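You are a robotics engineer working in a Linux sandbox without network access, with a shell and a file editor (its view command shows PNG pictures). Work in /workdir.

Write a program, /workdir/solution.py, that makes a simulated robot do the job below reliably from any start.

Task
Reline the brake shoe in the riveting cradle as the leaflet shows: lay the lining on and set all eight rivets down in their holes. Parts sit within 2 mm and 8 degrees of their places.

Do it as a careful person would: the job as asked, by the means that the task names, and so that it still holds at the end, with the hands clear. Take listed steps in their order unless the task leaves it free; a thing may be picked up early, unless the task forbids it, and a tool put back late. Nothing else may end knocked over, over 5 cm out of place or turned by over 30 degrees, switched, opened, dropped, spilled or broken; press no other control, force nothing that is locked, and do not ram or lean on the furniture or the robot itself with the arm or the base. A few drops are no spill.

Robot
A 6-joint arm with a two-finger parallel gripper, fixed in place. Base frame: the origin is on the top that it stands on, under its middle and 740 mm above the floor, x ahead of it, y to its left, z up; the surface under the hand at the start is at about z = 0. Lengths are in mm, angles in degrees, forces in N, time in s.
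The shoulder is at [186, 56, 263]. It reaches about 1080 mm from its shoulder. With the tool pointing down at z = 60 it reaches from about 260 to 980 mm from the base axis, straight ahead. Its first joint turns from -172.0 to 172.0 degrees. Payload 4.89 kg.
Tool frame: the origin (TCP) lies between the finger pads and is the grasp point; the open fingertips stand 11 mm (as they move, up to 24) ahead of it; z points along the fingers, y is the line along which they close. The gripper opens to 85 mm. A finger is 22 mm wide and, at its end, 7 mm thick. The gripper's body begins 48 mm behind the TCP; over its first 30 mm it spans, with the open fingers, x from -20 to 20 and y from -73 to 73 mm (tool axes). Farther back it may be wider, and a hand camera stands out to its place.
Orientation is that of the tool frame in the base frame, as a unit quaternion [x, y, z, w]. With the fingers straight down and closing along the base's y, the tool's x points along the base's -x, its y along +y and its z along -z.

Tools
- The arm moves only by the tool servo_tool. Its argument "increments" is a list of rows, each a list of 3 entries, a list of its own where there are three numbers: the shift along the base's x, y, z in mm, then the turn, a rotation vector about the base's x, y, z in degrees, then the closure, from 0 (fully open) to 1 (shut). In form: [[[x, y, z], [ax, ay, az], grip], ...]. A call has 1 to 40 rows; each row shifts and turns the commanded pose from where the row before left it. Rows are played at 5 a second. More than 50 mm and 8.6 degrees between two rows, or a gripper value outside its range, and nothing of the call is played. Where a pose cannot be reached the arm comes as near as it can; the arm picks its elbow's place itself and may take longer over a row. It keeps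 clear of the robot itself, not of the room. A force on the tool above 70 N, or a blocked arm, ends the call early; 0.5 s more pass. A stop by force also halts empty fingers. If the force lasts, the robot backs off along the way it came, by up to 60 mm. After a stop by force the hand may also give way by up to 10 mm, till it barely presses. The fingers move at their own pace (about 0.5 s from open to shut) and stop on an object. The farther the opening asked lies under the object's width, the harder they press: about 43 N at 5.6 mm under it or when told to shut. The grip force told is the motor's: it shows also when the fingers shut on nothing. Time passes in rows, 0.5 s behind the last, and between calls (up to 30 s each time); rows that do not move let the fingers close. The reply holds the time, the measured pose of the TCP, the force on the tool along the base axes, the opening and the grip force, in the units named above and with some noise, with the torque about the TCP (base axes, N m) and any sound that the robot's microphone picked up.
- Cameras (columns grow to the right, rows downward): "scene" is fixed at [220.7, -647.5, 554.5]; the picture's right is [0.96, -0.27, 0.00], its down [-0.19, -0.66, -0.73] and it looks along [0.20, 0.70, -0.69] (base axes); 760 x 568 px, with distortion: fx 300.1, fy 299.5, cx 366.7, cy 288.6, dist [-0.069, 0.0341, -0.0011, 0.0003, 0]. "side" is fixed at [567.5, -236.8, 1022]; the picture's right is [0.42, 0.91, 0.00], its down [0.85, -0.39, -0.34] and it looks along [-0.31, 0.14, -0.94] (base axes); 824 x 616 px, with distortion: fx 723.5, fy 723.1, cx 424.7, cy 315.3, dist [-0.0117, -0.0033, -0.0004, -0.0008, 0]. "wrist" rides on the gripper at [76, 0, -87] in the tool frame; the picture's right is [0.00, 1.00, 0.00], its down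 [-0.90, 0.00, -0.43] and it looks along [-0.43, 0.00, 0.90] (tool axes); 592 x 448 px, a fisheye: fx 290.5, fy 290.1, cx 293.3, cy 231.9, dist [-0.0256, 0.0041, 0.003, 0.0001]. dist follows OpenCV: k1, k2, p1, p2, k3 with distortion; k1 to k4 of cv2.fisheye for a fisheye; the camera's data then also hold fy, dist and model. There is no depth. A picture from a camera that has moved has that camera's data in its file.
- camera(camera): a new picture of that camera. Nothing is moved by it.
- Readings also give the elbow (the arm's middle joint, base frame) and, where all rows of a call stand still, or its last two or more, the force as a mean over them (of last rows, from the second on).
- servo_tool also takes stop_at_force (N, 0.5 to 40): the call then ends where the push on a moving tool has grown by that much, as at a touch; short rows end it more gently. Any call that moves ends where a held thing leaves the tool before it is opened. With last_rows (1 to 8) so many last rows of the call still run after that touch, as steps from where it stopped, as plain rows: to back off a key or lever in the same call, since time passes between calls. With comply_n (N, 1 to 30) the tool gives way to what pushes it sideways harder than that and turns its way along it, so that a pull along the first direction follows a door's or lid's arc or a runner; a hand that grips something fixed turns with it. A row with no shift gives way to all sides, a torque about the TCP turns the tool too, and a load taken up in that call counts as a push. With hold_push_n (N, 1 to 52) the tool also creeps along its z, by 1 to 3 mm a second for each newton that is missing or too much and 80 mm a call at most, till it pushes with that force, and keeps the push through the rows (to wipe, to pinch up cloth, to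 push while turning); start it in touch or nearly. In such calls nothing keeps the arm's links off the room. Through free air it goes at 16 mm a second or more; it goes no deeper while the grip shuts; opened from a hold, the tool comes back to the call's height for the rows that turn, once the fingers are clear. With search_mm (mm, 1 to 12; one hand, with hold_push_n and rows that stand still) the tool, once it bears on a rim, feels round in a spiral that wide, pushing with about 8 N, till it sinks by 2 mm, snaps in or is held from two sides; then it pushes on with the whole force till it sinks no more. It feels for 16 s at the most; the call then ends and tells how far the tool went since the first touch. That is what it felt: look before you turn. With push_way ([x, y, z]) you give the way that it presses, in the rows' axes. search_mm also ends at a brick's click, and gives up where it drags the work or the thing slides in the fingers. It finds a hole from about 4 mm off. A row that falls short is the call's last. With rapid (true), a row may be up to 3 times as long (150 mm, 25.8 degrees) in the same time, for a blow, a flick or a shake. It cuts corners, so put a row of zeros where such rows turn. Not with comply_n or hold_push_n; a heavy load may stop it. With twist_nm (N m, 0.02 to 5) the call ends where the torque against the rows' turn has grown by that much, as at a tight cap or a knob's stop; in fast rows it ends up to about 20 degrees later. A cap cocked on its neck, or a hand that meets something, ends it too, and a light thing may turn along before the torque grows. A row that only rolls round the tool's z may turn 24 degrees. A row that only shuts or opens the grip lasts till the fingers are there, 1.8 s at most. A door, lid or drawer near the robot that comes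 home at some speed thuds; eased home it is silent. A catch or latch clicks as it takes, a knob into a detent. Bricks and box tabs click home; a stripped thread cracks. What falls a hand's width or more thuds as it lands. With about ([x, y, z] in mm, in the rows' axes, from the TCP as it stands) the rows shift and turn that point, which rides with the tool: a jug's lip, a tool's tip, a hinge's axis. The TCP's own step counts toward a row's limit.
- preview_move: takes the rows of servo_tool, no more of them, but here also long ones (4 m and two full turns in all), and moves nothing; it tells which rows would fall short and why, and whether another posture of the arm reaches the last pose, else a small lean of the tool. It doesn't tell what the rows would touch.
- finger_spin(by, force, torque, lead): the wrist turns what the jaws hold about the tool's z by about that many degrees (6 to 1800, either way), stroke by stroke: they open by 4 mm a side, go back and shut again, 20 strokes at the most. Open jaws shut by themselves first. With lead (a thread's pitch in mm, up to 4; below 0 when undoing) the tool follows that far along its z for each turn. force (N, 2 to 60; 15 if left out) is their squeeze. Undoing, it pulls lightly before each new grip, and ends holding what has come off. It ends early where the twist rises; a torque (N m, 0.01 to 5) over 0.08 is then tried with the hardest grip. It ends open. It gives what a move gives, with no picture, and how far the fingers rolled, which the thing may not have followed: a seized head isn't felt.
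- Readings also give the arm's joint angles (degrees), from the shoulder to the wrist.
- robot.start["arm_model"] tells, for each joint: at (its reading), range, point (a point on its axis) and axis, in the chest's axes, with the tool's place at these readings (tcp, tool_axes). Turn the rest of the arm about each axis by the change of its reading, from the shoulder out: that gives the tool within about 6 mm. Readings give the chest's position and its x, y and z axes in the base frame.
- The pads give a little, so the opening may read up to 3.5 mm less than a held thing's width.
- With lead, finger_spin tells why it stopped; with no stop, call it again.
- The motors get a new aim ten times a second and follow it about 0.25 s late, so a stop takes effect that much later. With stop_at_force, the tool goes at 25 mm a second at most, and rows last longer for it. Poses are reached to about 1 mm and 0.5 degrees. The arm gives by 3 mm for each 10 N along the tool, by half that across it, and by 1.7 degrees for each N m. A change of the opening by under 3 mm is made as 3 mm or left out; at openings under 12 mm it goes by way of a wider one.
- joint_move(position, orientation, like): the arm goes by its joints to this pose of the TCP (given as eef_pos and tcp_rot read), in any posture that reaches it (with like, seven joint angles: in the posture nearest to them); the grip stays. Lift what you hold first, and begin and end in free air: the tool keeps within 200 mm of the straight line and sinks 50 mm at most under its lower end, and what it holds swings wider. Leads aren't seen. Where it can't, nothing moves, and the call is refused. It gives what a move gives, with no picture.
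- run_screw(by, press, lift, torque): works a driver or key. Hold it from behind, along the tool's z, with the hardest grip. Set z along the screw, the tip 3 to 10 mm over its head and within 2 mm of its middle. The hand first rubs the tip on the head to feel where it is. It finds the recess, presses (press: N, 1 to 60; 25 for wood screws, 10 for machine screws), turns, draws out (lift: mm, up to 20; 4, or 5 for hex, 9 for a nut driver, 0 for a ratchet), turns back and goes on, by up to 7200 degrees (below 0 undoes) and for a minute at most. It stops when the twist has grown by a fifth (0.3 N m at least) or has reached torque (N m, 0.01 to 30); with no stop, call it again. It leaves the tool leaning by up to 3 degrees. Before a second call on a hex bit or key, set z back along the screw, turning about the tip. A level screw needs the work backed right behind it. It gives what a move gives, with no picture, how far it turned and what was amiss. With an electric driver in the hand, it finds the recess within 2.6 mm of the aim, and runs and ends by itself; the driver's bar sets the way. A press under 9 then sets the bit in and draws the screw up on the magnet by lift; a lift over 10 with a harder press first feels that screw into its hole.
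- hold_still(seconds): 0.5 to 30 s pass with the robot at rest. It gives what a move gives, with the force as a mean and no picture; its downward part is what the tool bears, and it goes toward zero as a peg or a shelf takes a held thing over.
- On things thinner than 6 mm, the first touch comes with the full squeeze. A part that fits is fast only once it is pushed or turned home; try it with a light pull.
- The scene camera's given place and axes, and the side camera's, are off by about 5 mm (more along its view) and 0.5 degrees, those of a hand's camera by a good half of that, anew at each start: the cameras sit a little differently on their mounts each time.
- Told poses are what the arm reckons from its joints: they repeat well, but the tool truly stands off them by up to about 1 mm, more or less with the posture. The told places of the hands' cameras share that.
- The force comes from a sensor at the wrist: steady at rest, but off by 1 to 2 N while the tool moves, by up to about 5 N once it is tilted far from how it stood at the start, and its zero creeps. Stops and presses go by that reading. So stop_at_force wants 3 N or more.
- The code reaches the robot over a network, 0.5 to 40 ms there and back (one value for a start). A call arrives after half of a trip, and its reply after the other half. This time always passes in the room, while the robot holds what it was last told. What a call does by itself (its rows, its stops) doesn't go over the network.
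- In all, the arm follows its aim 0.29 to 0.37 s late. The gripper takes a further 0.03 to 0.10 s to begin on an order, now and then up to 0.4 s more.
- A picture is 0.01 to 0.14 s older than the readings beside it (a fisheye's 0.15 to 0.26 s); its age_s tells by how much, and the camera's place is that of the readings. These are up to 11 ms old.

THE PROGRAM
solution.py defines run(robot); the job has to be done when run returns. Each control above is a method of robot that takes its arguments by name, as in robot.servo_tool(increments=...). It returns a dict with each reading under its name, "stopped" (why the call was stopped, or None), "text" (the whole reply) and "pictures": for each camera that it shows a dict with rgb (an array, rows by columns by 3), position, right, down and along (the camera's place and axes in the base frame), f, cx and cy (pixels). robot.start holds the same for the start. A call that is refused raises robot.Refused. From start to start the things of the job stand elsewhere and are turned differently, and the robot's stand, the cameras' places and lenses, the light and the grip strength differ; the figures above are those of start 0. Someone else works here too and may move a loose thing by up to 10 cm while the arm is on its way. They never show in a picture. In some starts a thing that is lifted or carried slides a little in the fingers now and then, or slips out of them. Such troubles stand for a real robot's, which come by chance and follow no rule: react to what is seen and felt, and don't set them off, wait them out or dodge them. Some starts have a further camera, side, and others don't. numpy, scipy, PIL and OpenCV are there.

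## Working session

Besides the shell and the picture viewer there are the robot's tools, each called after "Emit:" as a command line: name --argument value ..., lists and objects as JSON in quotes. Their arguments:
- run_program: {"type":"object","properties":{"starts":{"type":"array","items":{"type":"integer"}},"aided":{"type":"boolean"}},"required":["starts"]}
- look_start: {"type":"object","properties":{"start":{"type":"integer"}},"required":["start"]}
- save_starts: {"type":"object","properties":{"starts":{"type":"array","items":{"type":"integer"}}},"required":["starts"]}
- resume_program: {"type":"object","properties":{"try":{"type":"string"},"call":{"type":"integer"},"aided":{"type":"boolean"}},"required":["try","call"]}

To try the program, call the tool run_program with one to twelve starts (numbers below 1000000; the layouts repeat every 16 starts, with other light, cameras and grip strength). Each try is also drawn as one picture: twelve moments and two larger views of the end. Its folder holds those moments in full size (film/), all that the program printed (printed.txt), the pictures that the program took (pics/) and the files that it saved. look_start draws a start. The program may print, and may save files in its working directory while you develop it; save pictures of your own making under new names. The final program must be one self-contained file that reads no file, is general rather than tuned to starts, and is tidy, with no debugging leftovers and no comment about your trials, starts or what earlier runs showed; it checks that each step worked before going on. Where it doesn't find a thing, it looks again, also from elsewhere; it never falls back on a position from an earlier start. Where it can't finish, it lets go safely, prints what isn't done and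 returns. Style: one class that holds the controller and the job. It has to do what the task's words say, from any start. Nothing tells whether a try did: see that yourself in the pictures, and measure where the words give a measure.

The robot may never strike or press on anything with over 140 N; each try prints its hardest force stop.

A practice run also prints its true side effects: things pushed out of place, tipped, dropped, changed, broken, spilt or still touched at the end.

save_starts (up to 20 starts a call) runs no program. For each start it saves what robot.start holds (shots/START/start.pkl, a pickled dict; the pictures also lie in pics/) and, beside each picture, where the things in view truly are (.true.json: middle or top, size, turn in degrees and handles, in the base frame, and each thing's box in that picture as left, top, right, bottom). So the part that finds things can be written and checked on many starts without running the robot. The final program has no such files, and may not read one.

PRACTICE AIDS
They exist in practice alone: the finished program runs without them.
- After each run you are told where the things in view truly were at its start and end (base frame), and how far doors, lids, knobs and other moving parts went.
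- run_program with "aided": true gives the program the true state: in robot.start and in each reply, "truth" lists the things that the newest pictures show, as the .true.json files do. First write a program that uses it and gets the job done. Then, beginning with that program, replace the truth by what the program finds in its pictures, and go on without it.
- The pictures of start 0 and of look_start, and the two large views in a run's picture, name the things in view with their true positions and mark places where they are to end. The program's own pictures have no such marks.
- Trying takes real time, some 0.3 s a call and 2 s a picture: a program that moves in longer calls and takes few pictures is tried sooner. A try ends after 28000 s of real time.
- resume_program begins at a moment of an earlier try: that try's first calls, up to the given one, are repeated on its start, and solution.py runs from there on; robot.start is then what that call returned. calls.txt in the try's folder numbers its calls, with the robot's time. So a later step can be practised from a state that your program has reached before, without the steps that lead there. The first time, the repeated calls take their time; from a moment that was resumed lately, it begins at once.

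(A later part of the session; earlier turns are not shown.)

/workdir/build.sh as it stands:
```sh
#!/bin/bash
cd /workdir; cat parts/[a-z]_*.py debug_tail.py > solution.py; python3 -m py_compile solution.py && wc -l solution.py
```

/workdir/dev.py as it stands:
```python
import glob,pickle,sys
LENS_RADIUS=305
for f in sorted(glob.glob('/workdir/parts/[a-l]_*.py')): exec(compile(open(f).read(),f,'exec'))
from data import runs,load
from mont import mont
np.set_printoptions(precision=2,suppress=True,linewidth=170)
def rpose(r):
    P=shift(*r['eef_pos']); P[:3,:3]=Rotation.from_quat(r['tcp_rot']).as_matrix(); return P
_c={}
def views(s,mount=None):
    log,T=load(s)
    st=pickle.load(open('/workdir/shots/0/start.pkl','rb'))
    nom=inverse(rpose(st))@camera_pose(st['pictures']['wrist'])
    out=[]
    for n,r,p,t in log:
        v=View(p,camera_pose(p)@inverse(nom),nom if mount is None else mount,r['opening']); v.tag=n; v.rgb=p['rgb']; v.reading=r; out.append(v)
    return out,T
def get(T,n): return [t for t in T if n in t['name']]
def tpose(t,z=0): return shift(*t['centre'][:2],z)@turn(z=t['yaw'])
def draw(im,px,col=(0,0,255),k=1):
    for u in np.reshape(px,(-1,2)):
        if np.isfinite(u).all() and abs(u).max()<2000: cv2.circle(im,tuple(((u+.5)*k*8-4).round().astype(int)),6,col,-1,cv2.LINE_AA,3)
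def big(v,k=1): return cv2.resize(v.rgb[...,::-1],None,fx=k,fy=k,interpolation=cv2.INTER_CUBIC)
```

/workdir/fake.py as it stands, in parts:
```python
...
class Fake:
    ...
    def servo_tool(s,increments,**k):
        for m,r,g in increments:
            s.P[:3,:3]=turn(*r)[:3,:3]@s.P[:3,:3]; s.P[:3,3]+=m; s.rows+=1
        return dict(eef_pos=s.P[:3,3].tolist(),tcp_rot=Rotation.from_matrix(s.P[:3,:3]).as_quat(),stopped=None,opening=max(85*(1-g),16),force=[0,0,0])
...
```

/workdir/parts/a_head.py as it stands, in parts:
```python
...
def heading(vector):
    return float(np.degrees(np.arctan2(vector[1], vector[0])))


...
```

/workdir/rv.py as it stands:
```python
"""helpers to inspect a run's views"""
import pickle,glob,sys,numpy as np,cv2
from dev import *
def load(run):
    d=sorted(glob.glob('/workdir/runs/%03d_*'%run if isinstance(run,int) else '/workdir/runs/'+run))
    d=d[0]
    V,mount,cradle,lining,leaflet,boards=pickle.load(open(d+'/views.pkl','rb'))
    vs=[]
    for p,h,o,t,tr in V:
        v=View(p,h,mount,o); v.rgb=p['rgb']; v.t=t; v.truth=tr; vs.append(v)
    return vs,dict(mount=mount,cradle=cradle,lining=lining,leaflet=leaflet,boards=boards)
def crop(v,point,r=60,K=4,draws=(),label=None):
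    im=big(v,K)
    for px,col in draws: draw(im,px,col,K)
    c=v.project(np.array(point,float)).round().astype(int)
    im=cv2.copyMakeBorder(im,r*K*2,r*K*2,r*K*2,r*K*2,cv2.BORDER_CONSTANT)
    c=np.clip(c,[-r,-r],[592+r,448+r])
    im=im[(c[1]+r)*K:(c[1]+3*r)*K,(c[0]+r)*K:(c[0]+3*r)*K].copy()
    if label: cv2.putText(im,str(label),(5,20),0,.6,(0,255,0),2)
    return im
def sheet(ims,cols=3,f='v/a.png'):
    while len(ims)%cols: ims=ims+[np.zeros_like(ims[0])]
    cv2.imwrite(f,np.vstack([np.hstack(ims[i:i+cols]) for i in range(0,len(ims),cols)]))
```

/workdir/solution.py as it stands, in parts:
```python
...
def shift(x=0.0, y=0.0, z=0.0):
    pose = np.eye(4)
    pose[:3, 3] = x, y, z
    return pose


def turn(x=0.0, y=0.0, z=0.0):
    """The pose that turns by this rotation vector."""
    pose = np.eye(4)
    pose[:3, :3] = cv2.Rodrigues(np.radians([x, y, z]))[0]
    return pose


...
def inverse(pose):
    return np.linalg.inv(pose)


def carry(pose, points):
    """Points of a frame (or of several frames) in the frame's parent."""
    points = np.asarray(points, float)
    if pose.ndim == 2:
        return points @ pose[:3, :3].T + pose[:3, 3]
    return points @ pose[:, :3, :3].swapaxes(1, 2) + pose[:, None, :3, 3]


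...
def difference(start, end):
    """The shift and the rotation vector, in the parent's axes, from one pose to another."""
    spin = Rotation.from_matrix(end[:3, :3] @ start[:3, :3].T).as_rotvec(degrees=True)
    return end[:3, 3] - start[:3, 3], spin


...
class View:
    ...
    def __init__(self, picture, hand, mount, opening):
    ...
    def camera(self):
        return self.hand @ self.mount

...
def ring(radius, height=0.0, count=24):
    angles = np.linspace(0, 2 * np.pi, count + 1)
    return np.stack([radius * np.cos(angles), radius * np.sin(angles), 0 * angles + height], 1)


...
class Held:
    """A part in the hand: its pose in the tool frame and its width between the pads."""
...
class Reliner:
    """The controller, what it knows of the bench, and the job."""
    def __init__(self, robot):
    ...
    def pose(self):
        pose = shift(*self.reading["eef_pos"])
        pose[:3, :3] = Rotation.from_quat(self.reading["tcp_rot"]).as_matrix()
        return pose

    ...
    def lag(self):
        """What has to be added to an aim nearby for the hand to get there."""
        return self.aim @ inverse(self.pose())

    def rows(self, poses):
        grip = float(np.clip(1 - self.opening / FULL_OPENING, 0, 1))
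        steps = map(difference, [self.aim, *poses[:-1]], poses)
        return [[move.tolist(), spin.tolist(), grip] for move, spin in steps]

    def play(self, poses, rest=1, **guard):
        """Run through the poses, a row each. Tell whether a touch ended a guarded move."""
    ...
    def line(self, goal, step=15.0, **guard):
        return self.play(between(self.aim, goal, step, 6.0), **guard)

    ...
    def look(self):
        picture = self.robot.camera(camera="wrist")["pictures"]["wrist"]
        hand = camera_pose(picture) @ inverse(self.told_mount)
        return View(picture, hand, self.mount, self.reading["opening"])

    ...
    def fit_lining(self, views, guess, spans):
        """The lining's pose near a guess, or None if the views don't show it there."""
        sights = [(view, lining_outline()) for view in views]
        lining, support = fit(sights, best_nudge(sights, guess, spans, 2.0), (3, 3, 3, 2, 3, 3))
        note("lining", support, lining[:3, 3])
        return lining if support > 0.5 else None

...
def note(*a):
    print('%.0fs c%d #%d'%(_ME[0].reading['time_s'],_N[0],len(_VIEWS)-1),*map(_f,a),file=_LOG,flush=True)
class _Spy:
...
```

```bash
cd /workdir && sed -n '27,44p' runs/019_start2/replies.txt | cut -c1-520; grep -n "push\|in hand\|lining off" runs/019_start2/notes.txt | head -30 | cut -c1-100
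```

```text
c27 servo_tool 4 [0.0 -0.5 -15.7] {} | time_s: 40.5 ; eef_pos: [310.4, -78.8, 141.6] ; tcp_rot: [0.707, 0.704, 0.048, -0.047] ; force: [0.0, -0.1, -2.5] ; moment: [0.02, 0.02, 0.01] ; opening: 56.1 ; grip_force: 28.4 ; joint angles: [-53.3, -19.9, 0.0, 153.6, 127.6, 85.3, 36.6] ; elbow: [-21.1, 119.9, 662.9] ; joints allow a turn about the tool's z of: [130.0, -210.0] ; chest position: [0.0, 0.0, 262.8] ; chest axes: [[1.0, 0.0, 0.0], [0.0, 1.0, 0.0], [0.0, 0.0, 1.0]]
c28 servo_tool 10 [-0.4 0.6 -20.9] {'stop_at_force': 10} | time_s: 42.9 ; eef_pos: [310.6, -77.5, 127.6] ; tcp_rot: [0.706, 0.705, 0.048, -0.047] ; force: [-0.1, -0.2, -2.6] ; moment: [0.03, -0.02, 0.0] ; opening: 56.1 ; grip_force: 28.7 ; joint angles: [-53.1, -16.9, 0.0, 155.0, 132.0, 85.3, 36.8] ; elbow: [-9.0, 103.0, 670.0] ; joints allow a turn about the tool's z of: [130.0, -210.0] ; chest position: [0.0, 0.0, 262.8] ; chest axes: [[1.0, 0.0, 0.0], [0.0, 1.0, 0.0], [0.0, 0.0, 1.0]] ; stopped in row 9: the for
c29 servo_tool 3 [0.0 -0.0 9.1] {} | time_s: 44.2 ; eef_pos: [310.2, -78.4, 136.8] ; tcp_rot: [0.704, 0.707, 0.048, -0.051] ; force: [0.1, 0.2, -2.8] ; moment: [-0.02, 0.03, -0.01] ; opening: 56.1 ; grip_force: 28.8 ; joint angles: [-53.3, -18.6, 0.0, 153.8, 128.7, 85.4, 36.2] ; elbow: [-15.0, 113.1, 666.0] ; joints allow a turn about the tool's z of: [140.0, -210.0] ; chest position: [0.0, 0.0, 262.8] ; chest axes: [[1.0, 0.0, 0.0], [0.0, 1.0, 0.0], [0.0, 0.0, 1.0]]
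c30 servo_tool 8 [0.0 0.0 -16.9] {'stop_at_force': 10} | time_s: 46.0 ; eef_pos: [310.6, -78.2, 128.3] ; tcp_rot: [0.704, 0.707, 0.048, -0.051] ; force: [-0.2, -0.3, -2.6] ; moment: [0.05, -0.02, 0.0] ; opening: 56.1 ; grip_force: 28.6 ; joint angles: [-53.2, -16.7, 0.0, 154.6, 131.3, 85.4, 36.4] ; elbow: [-8.0, 102.0, 669.8] ; joints allow a turn about the tool's z of: [140.0, -210.0] ; chest position: [0.0, 0.0, 262.8] ; chest axes: [[1.0, 0.0, 0.0], [0.0, 1.0, 0.0], [0.0, 0.0, 1.0]] ; stopped in row 6: the force
c31 servo_tool 3 [-2.0 0.7 9.1] {} | time_s: 47.3 ; eef_pos: [308.9, -78.0, 137.3] ; tcp_rot: [0.704, 0.706, 0.052, -0.047] ; force: [3.5, -0.1, -1.8] ; moment: [0.13, -0.15, -0.34] ; opening: 56.1 ; grip_force: 28.9 ; joint angles: [-53.9, -19.5, 0.0, 154.2, 128.3, 85.0, 35.7] ; elbow: [-18.0, 119.1, 664.1] ; joints allow a turn about the tool's z of: [140.0, -210.0] ; chest position: [0.0, 0.0, 262.8] ; chest axes: [[1.0, 0.0, 0.0], [0.0, 1.0, 0.0], [0.0, 0.0, 1.0]]
c32 servo_tool 9 [0.0 0.0 -17.6] {'stop_at_force': 10} | time_s: 49.2 ; eef_pos: [309.0, -77.9, 127.9] ; tcp_rot: [0.705, 0.706, 0.05, -0.049] ; force: [0.0, -0.3, -2.7] ; moment: [0.04, -0.07, -0.03] ; opening: 56.1 ; grip_force: 28.4 ; joint angles: [-53.6, -17.1, 0.0, 154.9, 131.3, 85.2, 36.1] ; elbow: [-8.9, 104.8, 669.0] ; joints allow a turn about the tool's z of: [140.0, -210.0] ; chest position: [0.0, 0.0, 262.8] ; chest axes: [[1.0, 0.0, 0.0], [0.0, 1.0, 0.0], [0.0, 0.0, 1.0]] ; stopped in row 7: the force
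c33 servo_tool 3 [0.7 0.4 9.1] {} | time_s: 50.5 ; eef_pos: [309.3, -77.3, 136.6] ; tcp_rot: [0.703, 0.709, 0.047, -0.044] ; force: [3.9, -0.3, -4.6] ; moment: [-0.11, -0.3, -0.4] ; opening: 56.1 ; grip_force: 28.4 ; joint angles: [-53.2, -19.4, 0.0, 154.4, 129.3, 85.4, 36.1] ; elbow: [-18.9, 116.9, 664.0] ; joints allow a turn about the tool's z of: [140.0, -210.0] ; chest position: [0.0, 0.0, 262.8] ; chest axes: [[1.0, 0.0, 0.0], [0.0, 1.0, 0.0], [0.0, 0.0, 1.0]]
c34 servo_tool 8 [0.0 0.0 -17.2] {'stop_at_force': 10} | time_s: 52.3 ; eef_pos: [310.1, -77.6, 128.0] ; tcp_rot: [0.701, 0.71, 0.049, -0.048] ; force: [1.4, 0.3, -2.8] ; moment: [0.03, -0.13, -0.17] ; opening: 56.1 ; grip_force: 29.1 ; joint angles: [-53.2, -16.9, 0.0, 154.9, 131.6, 85.3, 35.8] ; elbow: [-8.0, 103.0, 670.1] ; joints allow a turn about the tool's z of: [140.0, -210.0] ; chest position: [0.0, 0.0, 262.8] ; chest axes: [[1.0, 0.0, 0.0], [0.0, 1.0, 0.0], [0.0, 0.0, 1.0]] ; stopped in row 6: the force 
c35 servo_tool 3 [-0.5 0.1 9.1] {} | time_s: 53.6 ; eef_pos: [309.2, -77.4, 136.9] ; tcp_rot: [0.705, 0.706, 0.047, -0.048] ; force: [0.2, -0.3, -3.1] ; moment: [0.02, -0.06, -0.06] ; opening: 56.1 ; grip_force: 28.9 ; joint angles: [-53.2, -19.2, 0.0, 154.1, 128.7, 85.5, 36.5] ; elbow: [-18.0, 116.0, 664.0] ; joints allow a turn about the tool's z of: [130.0, -210.0] ; chest position: [0.0, 0.0, 262.8] ; chest axes: [[1.0, 0.0, 0.0], [0.0, 1.0, 0.0], [0.0, 0.0, 1.0]]
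c36 servo_tool 8 [0.0 0.0 -17.3] {'stop_at_force': 10} | time_s: 55.5 ; eef_pos: [309.3, -77.5, 126.9] ; tcp_rot: [0.705, 0.706, 0.047, -0.048] ; force: [0.9, -0.5, -2.9] ; moment: [0.1, -0.06, 0.1] ; opening: 56.1 ; grip_force: 29.1 ; joint angles: [-53.2, -16.8, 0.0, 155.0, 132.0, 85.5, 36.5] ; elbow: [-8.0, 102.9, 669.9] ; joints allow a turn about the tool's z of: [130.0, -210.0] ; chest position: [0.0, 0.0, 262.8] ; chest axes: [[1.0, 0.0, 0.0], [0.0, 1.0, 0.0], [0.0, 0.0, 1.0]] ; stopped in row 6: the force o
c37 servo_tool 4 [0.0 0.0 20.0] {} | time_s: 57.0 ; eef_pos: [308.4, -77.7, 147.3] ; tcp_rot: [0.705, 0.706, 0.046, -0.049] ; force: [-0.3, -0.4, -3.1] ; moment: [0.07, -0.04, -0.01] ; opening: 56.1 ; grip_force: 29.0 ; joint angles: [-53.3, -21.3, 0.0, 153.0, 125.4, 85.5, 36.4] ; elbow: [-27.1, 128.1, 658.8] ; joints allow a turn about the tool's z of: [130.0, -210.0] ; chest position: [0.0, 0.0, 262.8] ; chest axes: [[1.0, 0.0, 0.0], [0.0, 1.0, 0.0], [0.0, 0.0, 1.0]]
c38 servo_tool 5 [0.0 -4.0 29.7] {} | time_s: 58.7 ; eef_pos: [308.2, -80.9, 176.9] ; tcp_rot: [0.705, 0.706, 0.046, -0.049] ; force: [-0.1, -0.1, -3.4] ; moment: [0.04, -0.01, -0.02] ; opening: 56.1 ; grip_force: 28.7 ; joint angles: [-53.8, -26.2, 0.0, 149.7, 117.2, 85.6, 35.8] ; elbow: [-45.0, 154.9, 643.8] ; joints allow a turn about the tool's z of: [140.0, -210.0] ; chest position: [0.0, 0.0, 262.8] ; chest axes: [[1.0, 0.0, 0.0], [0.0, 1.0, 0.0], [0.0, 0.0, 1.0]]
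c39 preview_move 3 [0.7 3.3 -54.4] {} | every row is in reach
c40 servo_tool 3 [0.7 3.3 -19.4] {} | time_s: 60.0 ; eef_pos: [309.5, -77.7, 157.3] ; tcp_rot: [0.705, 0.706, 0.046, -0.049] ; force: [-0.3, -0.1, -2.8] ; mean force: [0.15, -0.27, -3.05] ; moment: [0.03, -0.03, 0.0] ; opening: 56.1 ; grip_force: 29.4 ; joint angles: [-53.1, -23.0, 0.0, 151.9, 122.6, 85.5, 36.6] ; elbow: [-34.0, 137.0, 654.0] ; joints allow a turn about the tool's z of: [130.0, -210.0] ; chest position: [0.0, 0.0, 262.8] ; chest axes: [[1.0, 0.0, 0.0], [0.0, 1.0, 0.0], [0.0, 0.0, 1.0]]
c41 camera 0  {'camera': 'wrist'} | taken
c42 servo_tool 4 [0.0 -0.6 -16.7] {} | time_s: 61.7 ; eef_pos: [309.5, -78.3, 140.9] ; tcp_rot: [0.704, 0.705, 0.055, -0.057] ; force: [-0.2, -0.2, -2.5] ; moment: [0.03, -0.01, 0.01] ; opening: 56.1 ; grip_force: 28.3 ; joint angles: [-54.1, -19.4, 0.0, 153.1, 126.3, 84.8, 35.4] ; elbow: [-16.9, 118.1, 663.9] ; joints allow a turn about the tool's z of: [140.0, -210.0] ; chest position: [0.0, 0.0, 262.8] ; chest axes: [[1.0, 0.0, 0.0], [0.0, 1.0, 0.0], [0.0, 0.0, 1.0]]
c43 servo_tool 10 [0.6 -0.4 -20.4] {'stop_at_force': 10} | time_s: 64.4 ; eef_pos: [309.8, -79.2, 122.2] ; tcp_rot: [0.704, 0.705, 0.059, -0.059] ; force: [-2.3, 0.8, 5.2] ; moment: [0.13, -0.06, -0.02] ; opening: 56.1 ; grip_force: 28.4 ; joint angles: [-54.5, -15.0, 0.0, 154.7, 131.9, 84.4, 35.0] ; elbow: [2.2, 94.1, 673.9] ; joints allow a turn about the tool's z of: [140.0, -210.0] ; chest position: [0.0, 0.0, 262.8] ; chest axes: [[1.0, 0.0, 0.0001], [0.0, 1.0, 0.0], [-0.0001, 0.0, 1.0]]
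c44 servo_tool 4 [0.0 0.0 0.0] {} | time_s: 66.6 ; eef_pos: [309.8, -79.2, 122.3] ; tcp_rot: [0.704, 0.705, 0.059, -0.06] ; force: [0.1, -0.2, -0.4] ; mean force: [-0.04, -0.24, -0.79] ; moment: [0.04, 0.03, 0.01] ; opening: 74.8 ; grip_force: 0.1 ; joint angles: [-54.4, -15.0, 0.0, 154.7, 131.8, 84.5, 35.1] ; elbow: [2.2, 93.0, 674.0] ; joints allow a turn about the tool's z of: [140.0, -210.0] ; chest position: [0.0, 0.0, 262.8] ; chest axes: [[1.0, 0.0, 0.0], [0.0, 1.0, 0.0], [0.0, 0.0, 1.0]]
11:39s c26 #6 in hand [0.4 -0.1 0.8] [0.0 0.2 -0.1]
14:43s c28 #6 push 0 left 6.88 (-0.10 -0.20 -2.60) True
16:46s c30 #6 push 1 left 7.58 (-0.20 -0.30 -2.60) True
18:49s c32 #6 push 2 left 7.18 (0.00 -0.30 -2.70) True
20:52s c34 #6 push 3 left 7.28 (1.40 0.30 -2.80) True
22:56s c36 #6 push 4 left 6.18 (0.90 -0.50 -2.90) True
25:60s c41 #7 in hand [0.2 0.0 -0.0] [-0.1 -1.7 0.1]
27:64s c43 #7 push 0 left 1.67 (-2.30 0.80 5.20) False
29:74s c51 #9 lining off [-0.6 -0.1 -0.2] [-0.3 0.5 0.1]
41:129s c86 #18 push 0 left 4.39 (0.90 -0.70 0.80) True
43:132s c88 #18 push 1 left 6.40 (0.60 0.40 0.20) True
45:134s c90 #18 push 2 left 7.67 (0.00 -0.20 -0.10) True
47:137s c92 #18 push 3 left 7.73 (-0.50 1.30 0.80) True
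48:140s c94 #18 push 4 left 0.06 (0.20 -0.40 0.40) False
57:167s c112 #22 push 0 left 1.32 (2.80 0.20 5.60) False
64:188s c127 #25 push 0 left 0.22 (0.80 -0.30 -0.50) False
71:209s c142 #28 push 0 left 0.98 (0.60 0.20 -0.20) False
79:232s c157 #31 push 0 left 3.36 (2.60 -0.60 -0.60) True
81:235s c159 #31 push 1 left 4.14 (1.60 -0.40 0.70) True
82:238s c161 #31 push 2 left -0.03 (4.10 -0.10 3.90) False
91:274s c184 #36 push 0 left 0.34 (3.00 -0.30 1.90) False
99:306s c201 #39 push 0 left 0.23 (1.80 -2.40 1.40) False
106:328s c216 #42 push 0 left 0.76 (2.10 -2.20 1.80) False
109:338s c225 #45 lining off [-0.8 0.4 -0.2] [-0.3 0.5 0.0]
```

```bash
cd /workdir && cat > t7.py <<'E'
from rv import *
import re
for s in range(12):
    vs,st=load('019_start%d'%s)
    N=open('runs/019_start%d/notes.txt'%s).read()
    cr=re.findall(r'cradle fit \S+ \[(.*?)\] (\S+)',N)[1]
    lin=[l for l in N.split('\n') if '#6 lining' in l]
    v=vs[6]
    if s==0: print([ (t['name'],{k:t[k] for k in t if k not in('name','box')}) for t in v.truth if 'rivet' != t['name'][-5:]])
    T={t['name']:t for t in v.truth}
    L=[t for t in v.truth if 'lining' in t['name'] and 'board' not in t['name']][0]
    print(s,'cradle est',cr,'| lining est',lin[0].split('lining')[1],'true',L['centre'],L.get('turn'),L.get('tilt'), 'hand yaw',round(heading(v.hand[:3,0]),2), re.findall(r'push 0 left (\S+)',N)[0])
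E
python3 t7.py; cat exp/e3.py | head -40
```

```text
[('new brake lining', {'centre': [311.0, -74.0, 123.0], 'size': [188.0, 56.0, 40.0], 'yaw': 90.0, 'tilt': 0, 'foot_top_z': [103.0, 144.0]}), ('riveting cradle', {'centre': [310.0, -75.0, 49.0], 'size': [250.0, 110.0, 98.0], 'yaw': -90.0, 'tilt': 0, 'foot_top_z': [0.0, 98.0]}), ('relining leaflet', {'centre': [571.0, -56.0, 133.0], 'size': [420.0, 193.0, 265.0], 'yaw': -92.0, 'tilt': 0, 'foot_top_z': [0.0, 265.0]}), ('rivet board', {'centre': [343.0, -328.0, 10.0], 'size': [200.0, 200.0, 20.0], 'yaw': -90.0, 'tilt': 0, 'foot_top_z': [0.0, 20.0]}), ('lining board', {'centre': [306.0, 210.0, 6.0], 'size': [220.0, 200.0, 12.0], 'yaw': -98.0, 'tilt': 0, 'foot_top_z': [0.0, 12.0]})]
0 cradle est ('310.8 -74.8 98.4', '-90.05') | lining est  0.88 [311.2 -75.0 143.9] true [311.0, -74.0, 123.0] None 0 hand yaw 90.01 1.43
1 cradle est ('309.2 -25.0 98.1', '-89.93') | lining est  0.91 [309.8 -25.9 143.6] true [309.0, -26.0, 124.0] None 0 hand yaw 89.88 1.03
2 cradle est ('310.0 -74.9 98.1', '-89.87') | lining est  0.97 [310.2 -75.7 144.1] true [310.0, -76.0, 123.0] None 0 hand yaw 90.3 6.88
3 cradle est ('308.4 24.6 97.2', '-89.89') | lining est  0.88 [308.2 24.7 140.4] true [309.0, 24.0, 121.0] None 0 hand yaw 90.17 7.48
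4 cradle est ('309.5 24.9 98.3', '-89.85') | lining est  0.87 [310.3 24.8 143.5] true [310.0, 25.0, 123.0] None 0 hand yaw 90.3 6.36
5 cradle est ('308.6 -74.7 97.4', '-89.92') | lining est  0.95 [309.4 -75.9 143.4] true [309.0, -77.0, 124.0] None 0 hand yaw 90.16 7.15
6 cradle est ('308.5 -74.5 98.2', '-89.96') | lining est  0.94 [309.5 -75.7 143.6] true [309.0, -77.0, 124.0] None 0 hand yaw 90.16 6.40
7 cradle est ('309.4 25.0 98.6', '-90.03') | lining est  0.93 [308.3 23.9 144.6] true [308.0, 24.0, 125.0] None 0 hand yaw 89.67 5.43
8 cradle est ('309.6 -74.7 98.1', '-89.86') | lining est  0.90 [309.1 -75.9 143.6] true [309.0, -77.0, 124.0] None 0 hand yaw 90.09 6.19
9 cradle est ('309.9 -75.1 98.0', '-89.93') | lining est  0.94 [309.5 -76.0 144.2] true [309.0, -76.0, 124.0] None 0 hand yaw 89.96 7.35
10 cradle est ('309.6 -75.5 98.2', '-89.93') | lining est  0.87 [308.6 -73.5 143.2] true [309.0, -74.0, 123.0] None 0 hand yaw 89.93 7.11
11 cradle est ('271.3 165.3 98.0', '-45.11') | lining est  0.97 [271.1 166.5 144.2] true [271.0, 167.0, 125.0] None 0 hand yaw -45.11 5.85

_run0=run
def run(robot):
    if robot.start['time_s']<1: return _run0(robot)
    me=Reliner.__new__(Reliner); st=dict(robot.start); 
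    spy=_Spy(robot); spy.start=dict(st,pictures=robot.camera(camera='wrist')['pictures']); 
    spy.start.update(robot.hold_still(seconds=0.5)); spy.start['pictures']=robot.camera(camera='wrist')['pictures']
    me.__init__(spy); _ME.append(me)
    V,me.mount,me.cradle,me.lining,me.leaflet,me.boards=_pickle.load(open('/workdir/runs/016_start16/views.pkl','rb'))
    index=6; H=me.hole(index)
    def tell(tag):
        me.look(); T=_VIEWS[-1][4]
        t=min([t for t in T if t['name'].endswith('rivet')],key=lambda t:np.linalg.norm(np.array(t['centre'])-H[:3,3]))
        note(tag,carry(inverse(H),t['centre']),t['tilt'],[q['centre'] for q in T if q['name'].endswith('lining')]); return carry(inverse(H),t['centre'])
    try:
        tell('before')
        me.press_rivet(index); c=tell('straight')
        if c[2]>-12:
            me.opening=0.0
            goal=me.aim@shift(z=33); me.line(goal@shift(z=-14)); me.line(goal,2.5,stop_at_force=4)
            P=me.aim@shift(z=1.0); up=-H[:3,0]*np.sign(HOLES[index][0])
            me.line(P); me.line(shift(*up*5)@P,1.5); note('drag',me.reading['force'])
            me.line(shift(*up*5)@goal,2.5,stop_at_force=15); note('left',(me.pose()[:3,3]-goal[:3,3])@H[:3,2])
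            me.opening=22; me.line(goal@shift(z=-33)); tell('dragged')
    except Exception: note(_tb.format_exc())
    _pickle.dump((_VIEWS,me.mount,me.cradle,me.lining,me.leaflet,me.boards),open('views.pkl','wb'))
```

```bash
cd /workdir && cat > exp/e4.py <<'E'

_run0=run
def run(robot):
    if robot.start['time_s']<1: return _run0(robot)
    me=Reliner.__new__(Reliner); st=dict(robot.start)
    spy=_Spy(robot); spy.start=dict(st)
    spy.start.update(robot.hold_still(seconds=0.5)); spy.start['pictures']=robot.camera(camera='wrist')['pictures']
    me.__init__(spy); _ME.append(me)
    V,me.mount,me.cradle,me.lining,me.leaflet,me.boards=_pickle.load(open('/workdir/runs/019_start9/views.pkl','rb'))
    me.cradle=shift(309.9,-75.1,98.0)@turn(z=-89.93); me.lining=None; me.opening=0.0
    try:
        view=me.look()
        guess=shift(z=35)@me.bed()
        lining=me.fit_lining([view],guess,(6,4,6,0,4,0)); held=inverse(view.hand)@lining
        me.held=Held(held,56)
        for along,side,yaw in ((0,0,0),(1.5,0,0),(-1.5,0,0),(0,1,0),(0,-1,0),(0,0,.7),(0,0,-.7)):
            bed=me.bed()@shift(along,side,0)@turn(z=yaw)
            me.line(shift(z=20)@bed@inverse(held),6); me.play([me.aim],rest=3)
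            F0,M0=np.array(me.reading['force']),np.array(me.reading['moment'])
            note('probe',along,side,yaw)
            for h in np.arange(15,-1,-1.0):
                goal=shift(z=h)@bed@inverse(held)
                me.play([me.lag()@goal if h==15 else shift(z=-1)@me.aim],rest=2)
                F=(np.array(me.reading['force'])-F0)@me.cradle[:3,:3]; M=(np.array(me.reading['moment'])-M0)@me.cradle[:3,:3]
                off=inverse(me.bed())@me.pose()@held
                if np.linalg.norm(F)>0.9 or h==0: note('  h',h,off[:3,3],difference(np.eye(4),off)[1]*10,'F',F,'M',M*100)
                if F[2]>2.2: break
            if (along,side,yaw)==(0,0,0):
                me.look(); robot.camera(camera='scene')
    except Exception: note(_tb.format_exc())
    _pickle.dump((_VIEWS,me.mount,me.cradle,me.lining,me.leaflet,me.boards),open('views.pkl','wb'))
E
./build.sh && cat exp/e4.py >> solution.py; sed -n 24,28p runs/019_start9/calls.txt | cut -c1-150
```

```text
1697 solution.py
24 31.7 s preview_move
25 38.1 s servo_tool
26 38.1 s camera
27 39.7 s servo_tool
28 41.9 s servo_tool
```

Emit:
resume_program --try "019_start9" --call 26 --aided true

```text
start 9: the program ran to its end; ended at 152 s after 95 calls; force stops 0; side effects: lining is still touched; picture: runs/020_start9/film.png
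truly, at the start (base frame, mm): new brake lining middle [291.0, 202.0, 32.0], turned -90.0 degrees; brass rivet middle [205.0, -390.0, 6.0], turned 109.0 degrees; brass rivet middle [379.0, -256.0, 22.0], turned 47.0 degrees; brass rivet middle [296.0, -412.0, 22.0], turned 161.0 degrees; brass rivet middle [314.0, -319.0, 22.0], turned -81.0 degrees; brass rivet middle [215.0, -199.0, 10.0], turned 29.0 degrees; brass rivet middle [321.0, -364.0, 22.0], turned -81.0 degrees; brass rivet middle [211.0, -89.0, 10.0], turned -59.0 degrees; brass rivet middle [402.0, -333.0, 22.0], turned -132.0 degrees; rivet board middle [312.0, -342.0, 10.0], turned -81.0 degrees
truly, at the end (base frame, mm): new brake lining middle [310.0, -76.0, 96.0], turned 89.0 degrees; brass rivet middle [205.0, -390.0, 6.0], turned 109.0 degrees; brass rivet middle [379.0, -256.0, 22.0], turned 47.0 degrees; brass rivet middle [296.0, -412.0, 22.0], turned 161.0 degrees; brass rivet middle [314.0, -319.0, 22.0], turned -81.0 degrees; brass rivet middle [215.0, -199.0, 10.0], turned 29.0 degrees; brass rivet middle [321.0, -364.0, 22.0], turned -81.0 degrees; brass rivet middle [211.0, -89.0, 10.0], turned -59.0 degrees; brass rivet middle [402.0, -333.0, 22.0], turned -132.0 degrees; riveting cradle middle [310.0, -75.0, 49.0], turned -90.0 degrees; relining leaflet middle [556.0, -38.0, 133.0], turned -93.0 degrees; rivet board middle [312.0, -342.0, 10.0], turned -81.0 degrees; lining board middle [311.0, 202.0, 6.0], turned -90.0 degrees
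```

```bash
cd /workdir && cut -d' ' -f4- runs/020_start9/notes.txt | cut -c1-130
```

```text
lining 0.94 [309.2 -75.5 144.5]
probe 0 0 0
  h 2.00 [-0.2 0.4 2.4] [-2.9 0.8 -0.2] F [0.2 0.4 0.8] M [-8.0 3.0 4.0]
  h 0.00 [-0.3 0.4 0.4] [-2.1 0.0 -0.3] F [0.7 -0.6 1.4] M [12.0 -2.0 -2.0]
probe 1.50 0 0
  h 14.00 [1.0 0.3 14.5] [2.0 0.9 0.2] F [0.4 0.8 0.7] M [-12.0 5.0 8.0]
  h 12.00 [1.0 0.1 12.3] [2.0 0.9 0.2] F [0.7 0.1 0.9] M [1.0 5.0 6.0]
  h 11.00 [0.9 -0.0 11.6] [2.0 0.9 0.2] F [0.6 -0.0 0.7] M [3.0 3.0 8.0]
  h 10.00 [0.8 0.1 10.3] [2.0 -0.7 0.2] F [-0.5 0.2 1.2] M [1.0 -4.0 8.0]
  h 9.00 [0.7 0.1 10.3] [2.0 -0.7 0.2] F [-0.5 0.1 1.3] M [4.0 -4.0 8.0]
  h 8.00 [0.4 0.0 9.3] [2.7 -1.6 -0.6] F [-2.3 0.8 2.9] M [-6.0 -12.0 9.0]
probe -1.50 0 0
  h 10.00 [-1.2 0.0 10.5] [3.6 -0.7 0.1] F [0.7 -0.8 0.2] M [8.0 12.0 -1.0]
  h 9.00 [-1.3 -0.1 8.9] [3.6 -0.7 0.1] F [1.3 -0.1 0.2] M [0.0 19.0 0.0]
  h 1.00 [-1.2 0.0 1.3] [3.6 -0.7 0.1] F [0.6 -0.9 0.7] M [13.0 -0.0 2.0]
  h 0.00 [-1.4 0.0 0.3] [2.7 0.0 -0.6] F [1.6 -0.3 1.7] M [2.0 16.0 3.0]
probe 0 1 0
  h 15.00 [-0.3 0.7 15.2] [-1.3 0.8 -0.3] F [0.9 -0.0 0.7] M [2.0 9.0 1.0]
  h 14.00 [-0.3 0.7 14.5] [-1.3 0.8 -0.3] F [0.7 0.2 1.0] M [0.0 7.0 1.0]
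  h 13.00 [-0.6 0.7 12.9] [-1.3 0.8 -0.3] F [1.1 0.8 0.8] M [-8.0 15.0 2.0]
  h 12.00 [-0.6 0.7 12.2] [-1.3 0.8 -0.3] F [1.4 0.7 1.1] M [-6.0 18.0 1.0]
  h 11.00 [-0.5 0.4 11.0] [-1.3 0.8 -0.3] F [0.8 0.3 0.4] M [-2.0 10.0 2.0]
  h 10.00 [-0.5 0.6 10.4] [-1.3 0.8 -0.3] F [0.7 -0.0 0.6] M [2.0 9.0 2.0]
  h 9.00 [-0.0 1.1 9.2] [-1.3 0.8 -0.3] F [0.2 -0.1 1.5] M [2.0 11.0 4.0]
  h 8.00 [-0.1 1.0 8.4] [-1.2 -0.8 1.3] F [-1.2 0.3 3.6] M [-0.0 -6.0 6.0]
probe 0 -1 0
  h 12.00 [-0.3 -1.1 12.3] [-0.5 0.0 -0.4] F [0.4 0.4 0.7] M [6.0 6.0 2.0]
  h 11.00 [-0.3 -1.1 11.3] [-0.4 0.0 1.2] F [0.6 0.7 0.2] M [0.0 7.0 5.0]
  h 8.00 [-0.5 -1.2 8.0] [-1.2 -0.8 1.3] F [-0.8 0.5 3.0] M [-1.0 4.0 9.0]
probe 0 0 0.70
  h 15.00 [-0.4 -0.4 15.1] [-0.9 -0.8 6.1] F [0.0 0.9 0.4] M [-15.0 3.0 6.0]
  h 14.00 [-0.7 -0.2 14.1] [-0.8 -0.8 7.7] F [-0.7 2.2 0.7] M [-3.0 -7.0 -8.0]
  h 13.00 [-0.8 0.4 13.1] [0.1 0.1 8.5] F [-0.3 1.8 1.2] M [-8.0 2.0 -5.0]
  h 12.00 [-0.2 0.2 11.9] [0.1 0.1 8.5] F [-0.2 1.2 1.0] M [-0.0 -1.0 -4.0]
  h 11.00 [-0.4 -0.1 11.3] [0.0 0.0 7.7] F [-0.6 1.8 1.7] M [3.0 2.0 -11.0]
  h 10.00 [-0.4 0.0 9.7] [0.0 0.0 7.7] F [-0.9 0.8 1.2] M [7.0 -15.0 -9.0]
  h 9.00 [-0.4 -0.1 8.9] [-0.8 0.9 7.7] F [-1.2 0.8 1.2] M [-1.0 -13.0 -9.0]
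  h 8.00 [-0.5 0.1 8.3] [-0.8 0.9 7.7] F [-0.8 0.5 1.1] M [-0.0 -8.0 -10.0]
  h 7.00 [-0.6 0.2 7.9] [-0.8 -0.8 7.7] F [-1.5 0.8 1.9] M [1.0 -12.0 -10.0]
  h 6.00 [-0.7 0.3 6.9] [-2.4 -2.4 7.9] F [-3.4 1.0 3.0] M [-5.0 -23.0 -6.0]
probe 0 0 -0.70
  h 12.00 [-0.2 -0.6 12.2] [-1.0 0.0 -6.9] F [-0.4 0.4 1.1] M [-3.0 -10.0 4.0]
  h 11.00 [0.1 0.1 10.9] [-0.2 0.8 -6.9] F [-0.4 0.5 1.3] M [-6.0 -13.0 7.0]
  h 10.00 [-0.1 0.3 10.4] [-0.2 0.8 -6.9] F [-0.5 1.0 1.0] M [-4.0 -15.0 9.0]
  h 8.00 [-0.4 0.1 8.2] [-0.2 0.8 -6.9] F [-0.0 -0.2 0.9] M [12.0 -1.0 8.0]
  h 7.00 [-0.3 -0.1 8.1] [0.8 0.0 -5.4] F [-2.7 -0.6 2.1] M [16.0 4.0 11.0]
  h 6.00 [-0.4 -0.1 7.3] [0.8 0.0 -5.4] F [-4.3 -0.5 3.9] M [16.0 -2.0 14.0]
```

```bash
cd /workdir && python3 - <<'E'
s=open('exp/e4.py').read()
i=s.index('        for along,side,yaw in'); j=s.index('    except Exception')
s=s[:i]+'''        for mode in ('search','stir'):
          for along,side,yaw in ((2,0,0),(0,-2,0),(0,0,1.2),(-2,1,-0.7)):
            me.line(shift(z=35)@me.bed()@inverse(me.held.pose),6)
            view=me.look(); lining=me.fit_lining([view],view.hand@me.held.pose,(14,0,8,0,14,0))
            note('in hand',*difference(me.held.pose,inverse(view.hand)@lining)); held=me.held.pose=inverse(view.hand)@lining
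            bed=me.bed()@shift(along,side,0)@turn(z=yaw); goal=bed@inverse(held)
            me.line(shift(z=20)@goal,6)
            hit=me.line(me.lag()@shift(z=-1.5)@goal,2.5,stop_at_force=6)
            def tell(tag):
                off=inverse(me.bed())@me.pose()@held
                note(tag,(along,side,yaw),off[:3,3],difference(np.eye(4),off)[1],me.reading['force'],me.reading['text'].split('chest axes')[1].split(']]')[1][:300])
            tell('pushed')
            if mode=='search':
                me.reading=me.robot.servo_tool(increments=me.rows([me.aim]*3),hold_push_n=10,search_mm=4,push_way=[0,0,-1]); me.aim=me.pose()
            else:
                poses=[me.aim@inverse(me.aim)@shift(*carry(me.bed(),p)-me.bed()[:3,3])@me.aim for p in [*ring(1.5,0,10),*ring(3,0,16),(0,0,0)]]
                me.reading=me.robot.servo_tool(increments=me.rows(poses),hold_push_n=6,push_way=[0,0,-1]); me.aim=me.pose()
            tell(mode)
            me.line(shift(z=20)@me.aim,5)
'''+s[j:]
open('exp/e5.py','w').write(s)
E
./build.sh && cat exp/e5.py >> solution.py
```

```text
1697 solution.py
```

Emit:
resume_program --try "019_start9" --call 26 --aided true

```text
start 9: the program ran to its end; ended at 137 s after 51 calls; force stops 0; side effects: lining is still touched; picture: runs/021_start9/film.png
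truly, at the start (base frame, mm): new brake lining middle [291.0, 202.0, 32.0], turned -90.0 degrees; brass rivet middle [205.0, -390.0, 6.0], turned 109.0 degrees; brass rivet middle [379.0, -256.0, 22.0], turned 47.0 degrees; brass rivet middle [296.0, -412.0, 22.0], turned 161.0 degrees; brass rivet middle [314.0, -319.0, 22.0], turned -81.0 degrees; brass rivet middle [215.0, -199.0, 10.0], turned 29.0 degrees; brass rivet middle [321.0, -364.0, 22.0], turned -81.0 degrees; brass rivet middle [211.0, -89.0, 10.0], turned -59.0 degrees; brass rivet middle [402.0, -333.0, 22.0], turned -132.0 degrees; rivet board middle [312.0, -342.0, 10.0], turned -81.0 degrees
truly, at the end (base frame, mm): new brake lining middle [311.0, -74.0, 107.0], turned 90.0 degrees; brass rivet middle [205.0, -390.0, 6.0], turned 109.0 degrees; brass rivet middle [379.0, -256.0, 22.0], turned 47.0 degrees; brass rivet middle [296.0, -412.0, 22.0], turned 161.0 degrees; brass rivet middle [314.0, -319.0, 22.0], turned -81.0 degrees; brass rivet middle [215.0, -199.0, 10.0], turned 29.0 degrees; brass rivet middle [321.0, -364.0, 22.0], turned -81.0 degrees; brass rivet middle [211.0, -89.0, 10.0], turned -59.0 degrees; brass rivet middle [402.0, -333.0, 22.0], turned -132.0 degrees; riveting cradle middle [310.0, -75.0, 49.0], turned -90.0 degrees; relining leaflet middle [556.0, -38.0, 133.0], turned -93.0 degrees; rivet board middle [312.0, -342.0, 10.0], turned -81.0 degrees; lining board middle [311.0, 202.0, 6.0], turned -90.0 degrees
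```

```bash
cd /workdir && cut -d' ' -f1,4- runs/021_start9/notes.txt | grep -v "s lining" | cut -c1-400
```

```text
40s in hand [-0.0 -0.0 0.0] [-0.1 0.0 -0.0]
44s stopped: stopped in row 7: the force on the tool changed by as much as was aske | open 55.90 at (310.00 -80.10 131.10)
44s pushed (2 0 0) [2.2 0.1 10.2] [0.2 -0.1 -0.1] (-0.30 1.00 -3.10) 
stopped 7: the force on the tool changed by as much as was asked; the commanded pose now lies on the row's line, as far along as the tool got
50s search (2 0 0) [-1.0 0.3 -0.0] [-0.4 2.0 0.2] (-0.40 -0.90 -3.20) 
stopped 3: it sank and bears again, or is held from two sides; the commanded pose is now the measured one
53s in hand [0.5 -0.0 -0.3] [-0.1 -2.5 0.1]
56s stopped: stopped in row 5: the force on the tool changed by as much as was aske | open 55.90 at (308.80 -79.00 133.20)
56s pushed (0 -2 0) [0.2 -1.2 12.8] [0.0 -0.0 0.1] (-0.40 -0.10 -3.30) 
stopped 5: the force on the tool changed by as much as was asked; the commanded pose now lies on the row's line, as far along as the tool got
64s search (0 -2 0) [-1.5 1.0 0.2] [-0.3 -0.3 -1.2] (-1.60 -0.50 -2.70) 
stopped 3: it sank and bears again, or is held from two sides; the commanded pose is now the measured one
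67s in hand [-0.3 0.1 -0.2] [0.7 -1.3 -0.5]
70s stopped: stopped in row 8: the force on the tool changed by as much as was aske | open 55.90 at (309.80 -77.70 125.80)
70s pushed (0 0 1.20) [-1.0 -0.0 5.6] [0.1 0.0 1.1] (0.20 3.70 -1.10) 
stopped 8: the force on the tool changed by as much as was asked; the commanded pose now lies on the row's line, as far along as the tool got
74s search (0 0 1.20) [-1.0 0.9 0.5] [0.2 1.5 0.4] (-0.70 -0.30 -3.20) 
stopped 3: it sank and bears again, or is held from two sides; the commanded pose is now the measured one
77s in hand [0.3 0.0 -0.0] [-0.0 -1.8 0.4]
80s stopped: stopped in row 9: the force on the tool changed by as much as was aske | open 55.90 at (310.40 -78.60 126.10)
80s pushed (-2 1 -0.70) [-0.7 0.6 6.1] [-0.3 -0.0 -0.5] (-1.90 -2.00 -3.60) 
stopped 9: the force on the tool changed by as much as was asked; the commanded pose now lies on the row's line, as far along as the tool got
84s search (-2 1 -0.70) [-0.6 0.3 0.0] [0.2 0.0 -0.4] (-0.10 -0.10 -4.10) 
stopped 3: it sank and bears again, or is held from two sides; the commanded pose is now the measured one
87s in hand [-0.0 -0.0 -0.2] [0.3 -0.1 -0.2]
90s stopped: stopped in row 7: the force on the tool changed by as much as was aske | open 55.90 at (309.40 -81.10 129.30)
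90s pushed (2 0 0) [1.8 -0.3 9.5] [0.1 -0.2 0.1] (0.20 0.00 -4.10) 
stopped 7: the force on the tool changed by as much as was asked; the commanded pose now lies on the row's line, as far along as the tool got
96s stir (2 0 0) [-0.3 -0.5 4.8] [-0.1 0.6 0.2] (-3.90 7.30 1.80) 
99s in hand [1.3 -0.0 -0.1] [-0.3 -3.4 0.1]
102s stopped: stopped in row 5: the force on the tool changed by as much as was aske | open 55.90 at (308.30 -82.90 133.00)
102s pushed (0 -2 0) [1.8 -1.5 13.9] [0.1 -0.2 0.0] (-0.20 -0.10 -3.30) 
stopped 5: the force on the tool changed by as much as was asked; the commanded pose now lies on the row's line, as far along as the tool got
109s stir (0 -2 0) [-0.7 -1.3 2.3] [0.2 0.4 -0.1] (2.30 5.50 0.50) 
112s in hand [0.0 -0.0 0.0] [-0.5 1.6 -0.1]
116s stopped: stopped in row 8: the force on the tool changed by as much as was aske | open 55.90 at (309.90 -81.10 126.50)
116s pushed (0 0 1.20) [0.2 -0.1 7.2] [0.1 -0.3 1.1] (-0.50 -0.10 -2.60) 
stopped 8: the force on the tool changed by as much as was asked; the commanded pose now lies on the row's line, as far along as the tool got
122s stir (0 0 1.20) [0.1 -0.7 0.3] [0.0 0.2 1.0] (-2.20 1.90 0.50) 
125s in hand [0.3 0.1 0.1] [0.2 0.2 0.6]
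129s stopped: stopped in row 8: the force on the tool changed by as much as was aske | open 55.90 at (310.80 -79.70 126.30)
129s pushed (-2 1 -0.70) [-1.4 1.0 7.0] [-0.2 -0.3 -0.5] (-1.40 -2.00 -3.40) 
stopped 8: the force on the tool changed by as much as was asked; the commanded pose now lies on the row's line, as far along as the tool got
135s stir (-2 1 -0.70) [-1.0 0.3 0.2] [-0.0 -0.3 -0.6] (-4.80 -2.10 3.10) 
```

```bash
cd /workdir && sed -n '/push 2/,+6p' runs/019_start11/notes.txt | head -12 | cut -c1-150; grep -n "lining" runs/019_start11/notes.txt | sed -n 1,9p | cut -c1-120;  grep "lining off" runs/019_start*/notes.txt | cut -c10-100; cat > t7.py <<'E'
from rv import *
vs,st=load('019_start11')
ims=[cv2.cvtColor(v.rgb,cv2.COLOR_RGB2BGR) for v in vs[7:9]]
cv2.imwrite('v/a.png',np.hstack(ims))
print([ (t['name'],t['centre'],t['yaw'],t['tilt']) for t in vs[8].truth if 'lining' in t['name']])
E
python3 t7.py
```

```text
7:13s c13 #3 lining 0.81 [51.5 355.0 52.6]
9:23s c19 #5 lining 0.87 [53.6 355.8 52.0]
10:35s c26 #6 lining 0.97 [271.1 166.5 144.2]
17:57s c38 #8 lining 0.50 [271.8 166.3 107.5]
18:57s c38 #8 TROUBLE the lining does not lie on the shoe
19:71s c47 #11 lining 0.31 [439.6 320.5 56.5]
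20:84s c56 #14 lining 0.30 [218.3 158.3 57.2]
21:84s c56 #14 TROUBLE the lining is not found
22:94s c65 #17 lining 0.32 [441.8 322.1 53.4]
start0/notes.txt:50s c36 #8 lining off [0.3 -0.1 0.5] [-0.0 0.3 -0.1]
start1/notes.txt:59s c38 #8 lining off [-0.4 0.5 -0.4] [-0.0 0.7 0.2]
start1/notes.txt:329s c212 #45 lining off [0.1 0.2 -0.6] [0.2 0.7 0.0]
start10/notes.txt:157s c111 #13 lining off [-0.6 -0.4 0.2] [0.3 0.1 0.1]
start10/notes.txt:616s c398 #78 lining off [0.7 0.3 -0.1] [-0.0 0.1 -0.0]
start2/notes.txt:74s c51 #9 lining off [-0.6 -0.1 -0.2] [-0.3 0.5 0.1]
start2/notes.txt:338s c225 #45 lining off [-0.8 0.4 -0.2] [-0.3 0.5 0.0]
start3/notes.txt:155s c113 #13 lining off [0.6 -0.5 0.4] [-0.1 0.1 0.1]
start3/notes.txt:469s c325 #57 lining off [-0.6 -0.1 0.4] [-0.1 0.4 0.1]
start4/notes.txt:76s c53 #9 lining off [0.2 0.1 0.1] [0.0 0.5 0.0]
start4/notes.txt:331s c218 #46 lining off [-0.0 -0.2 0.2] [0.1 0.4 -0.0]
start5/notes.txt:118s c81 #11 lining off [-0.9 -0.4 -0.6] [0.1 0.5 0.0]
start5/notes.txt:505s c357 #62 lining off [-0.1 -0.5 -0.2] [0.0 0.6 -0.0]
start6/notes.txt:72s c51 #9 lining off [-1.2 -1.2 -1.2] [-0.0 0.5 -0.1]
start6/notes.txt:99s c71 #13 lining off [0.9 -0.6 -0.9] [-0.2 0.6 0.1]
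start7/notes.txt:62s c40 #8 lining off [1.1 0.5 -0.2] [-0.2 0.5 0.0]
start7/notes.txt:327s c214 #45 lining off [0.1 0.3 0.4] [-0.1 0.3 -0.0]
start8/notes.txt:55s c38 #8 lining off [1.3 0.8 0.2] [-0.4 0.5 0.0]
start8/notes.txt:307s c205 #45 lining off [0.9 0.4 0.0] [-0.3 0.6 -0.0]
start9/notes.txt:71s c51 #9 lining off [-0.5 0.7 -0.1] [-0.3 0.5 -0.0]
start9/notes.txt:312s c220 #46 lining off [-0.2 0.3 0.0] [-0.2 0.6 -0.0]
[('new brake lining', [272.0, 166.0, 89.0], -45.0, 0), ('relining leaflet', [435.0, 384.0, 133.0], -45.0, 0), ('lining board', [67.0, 371.0, 6.0], -45.0, 0)]
```

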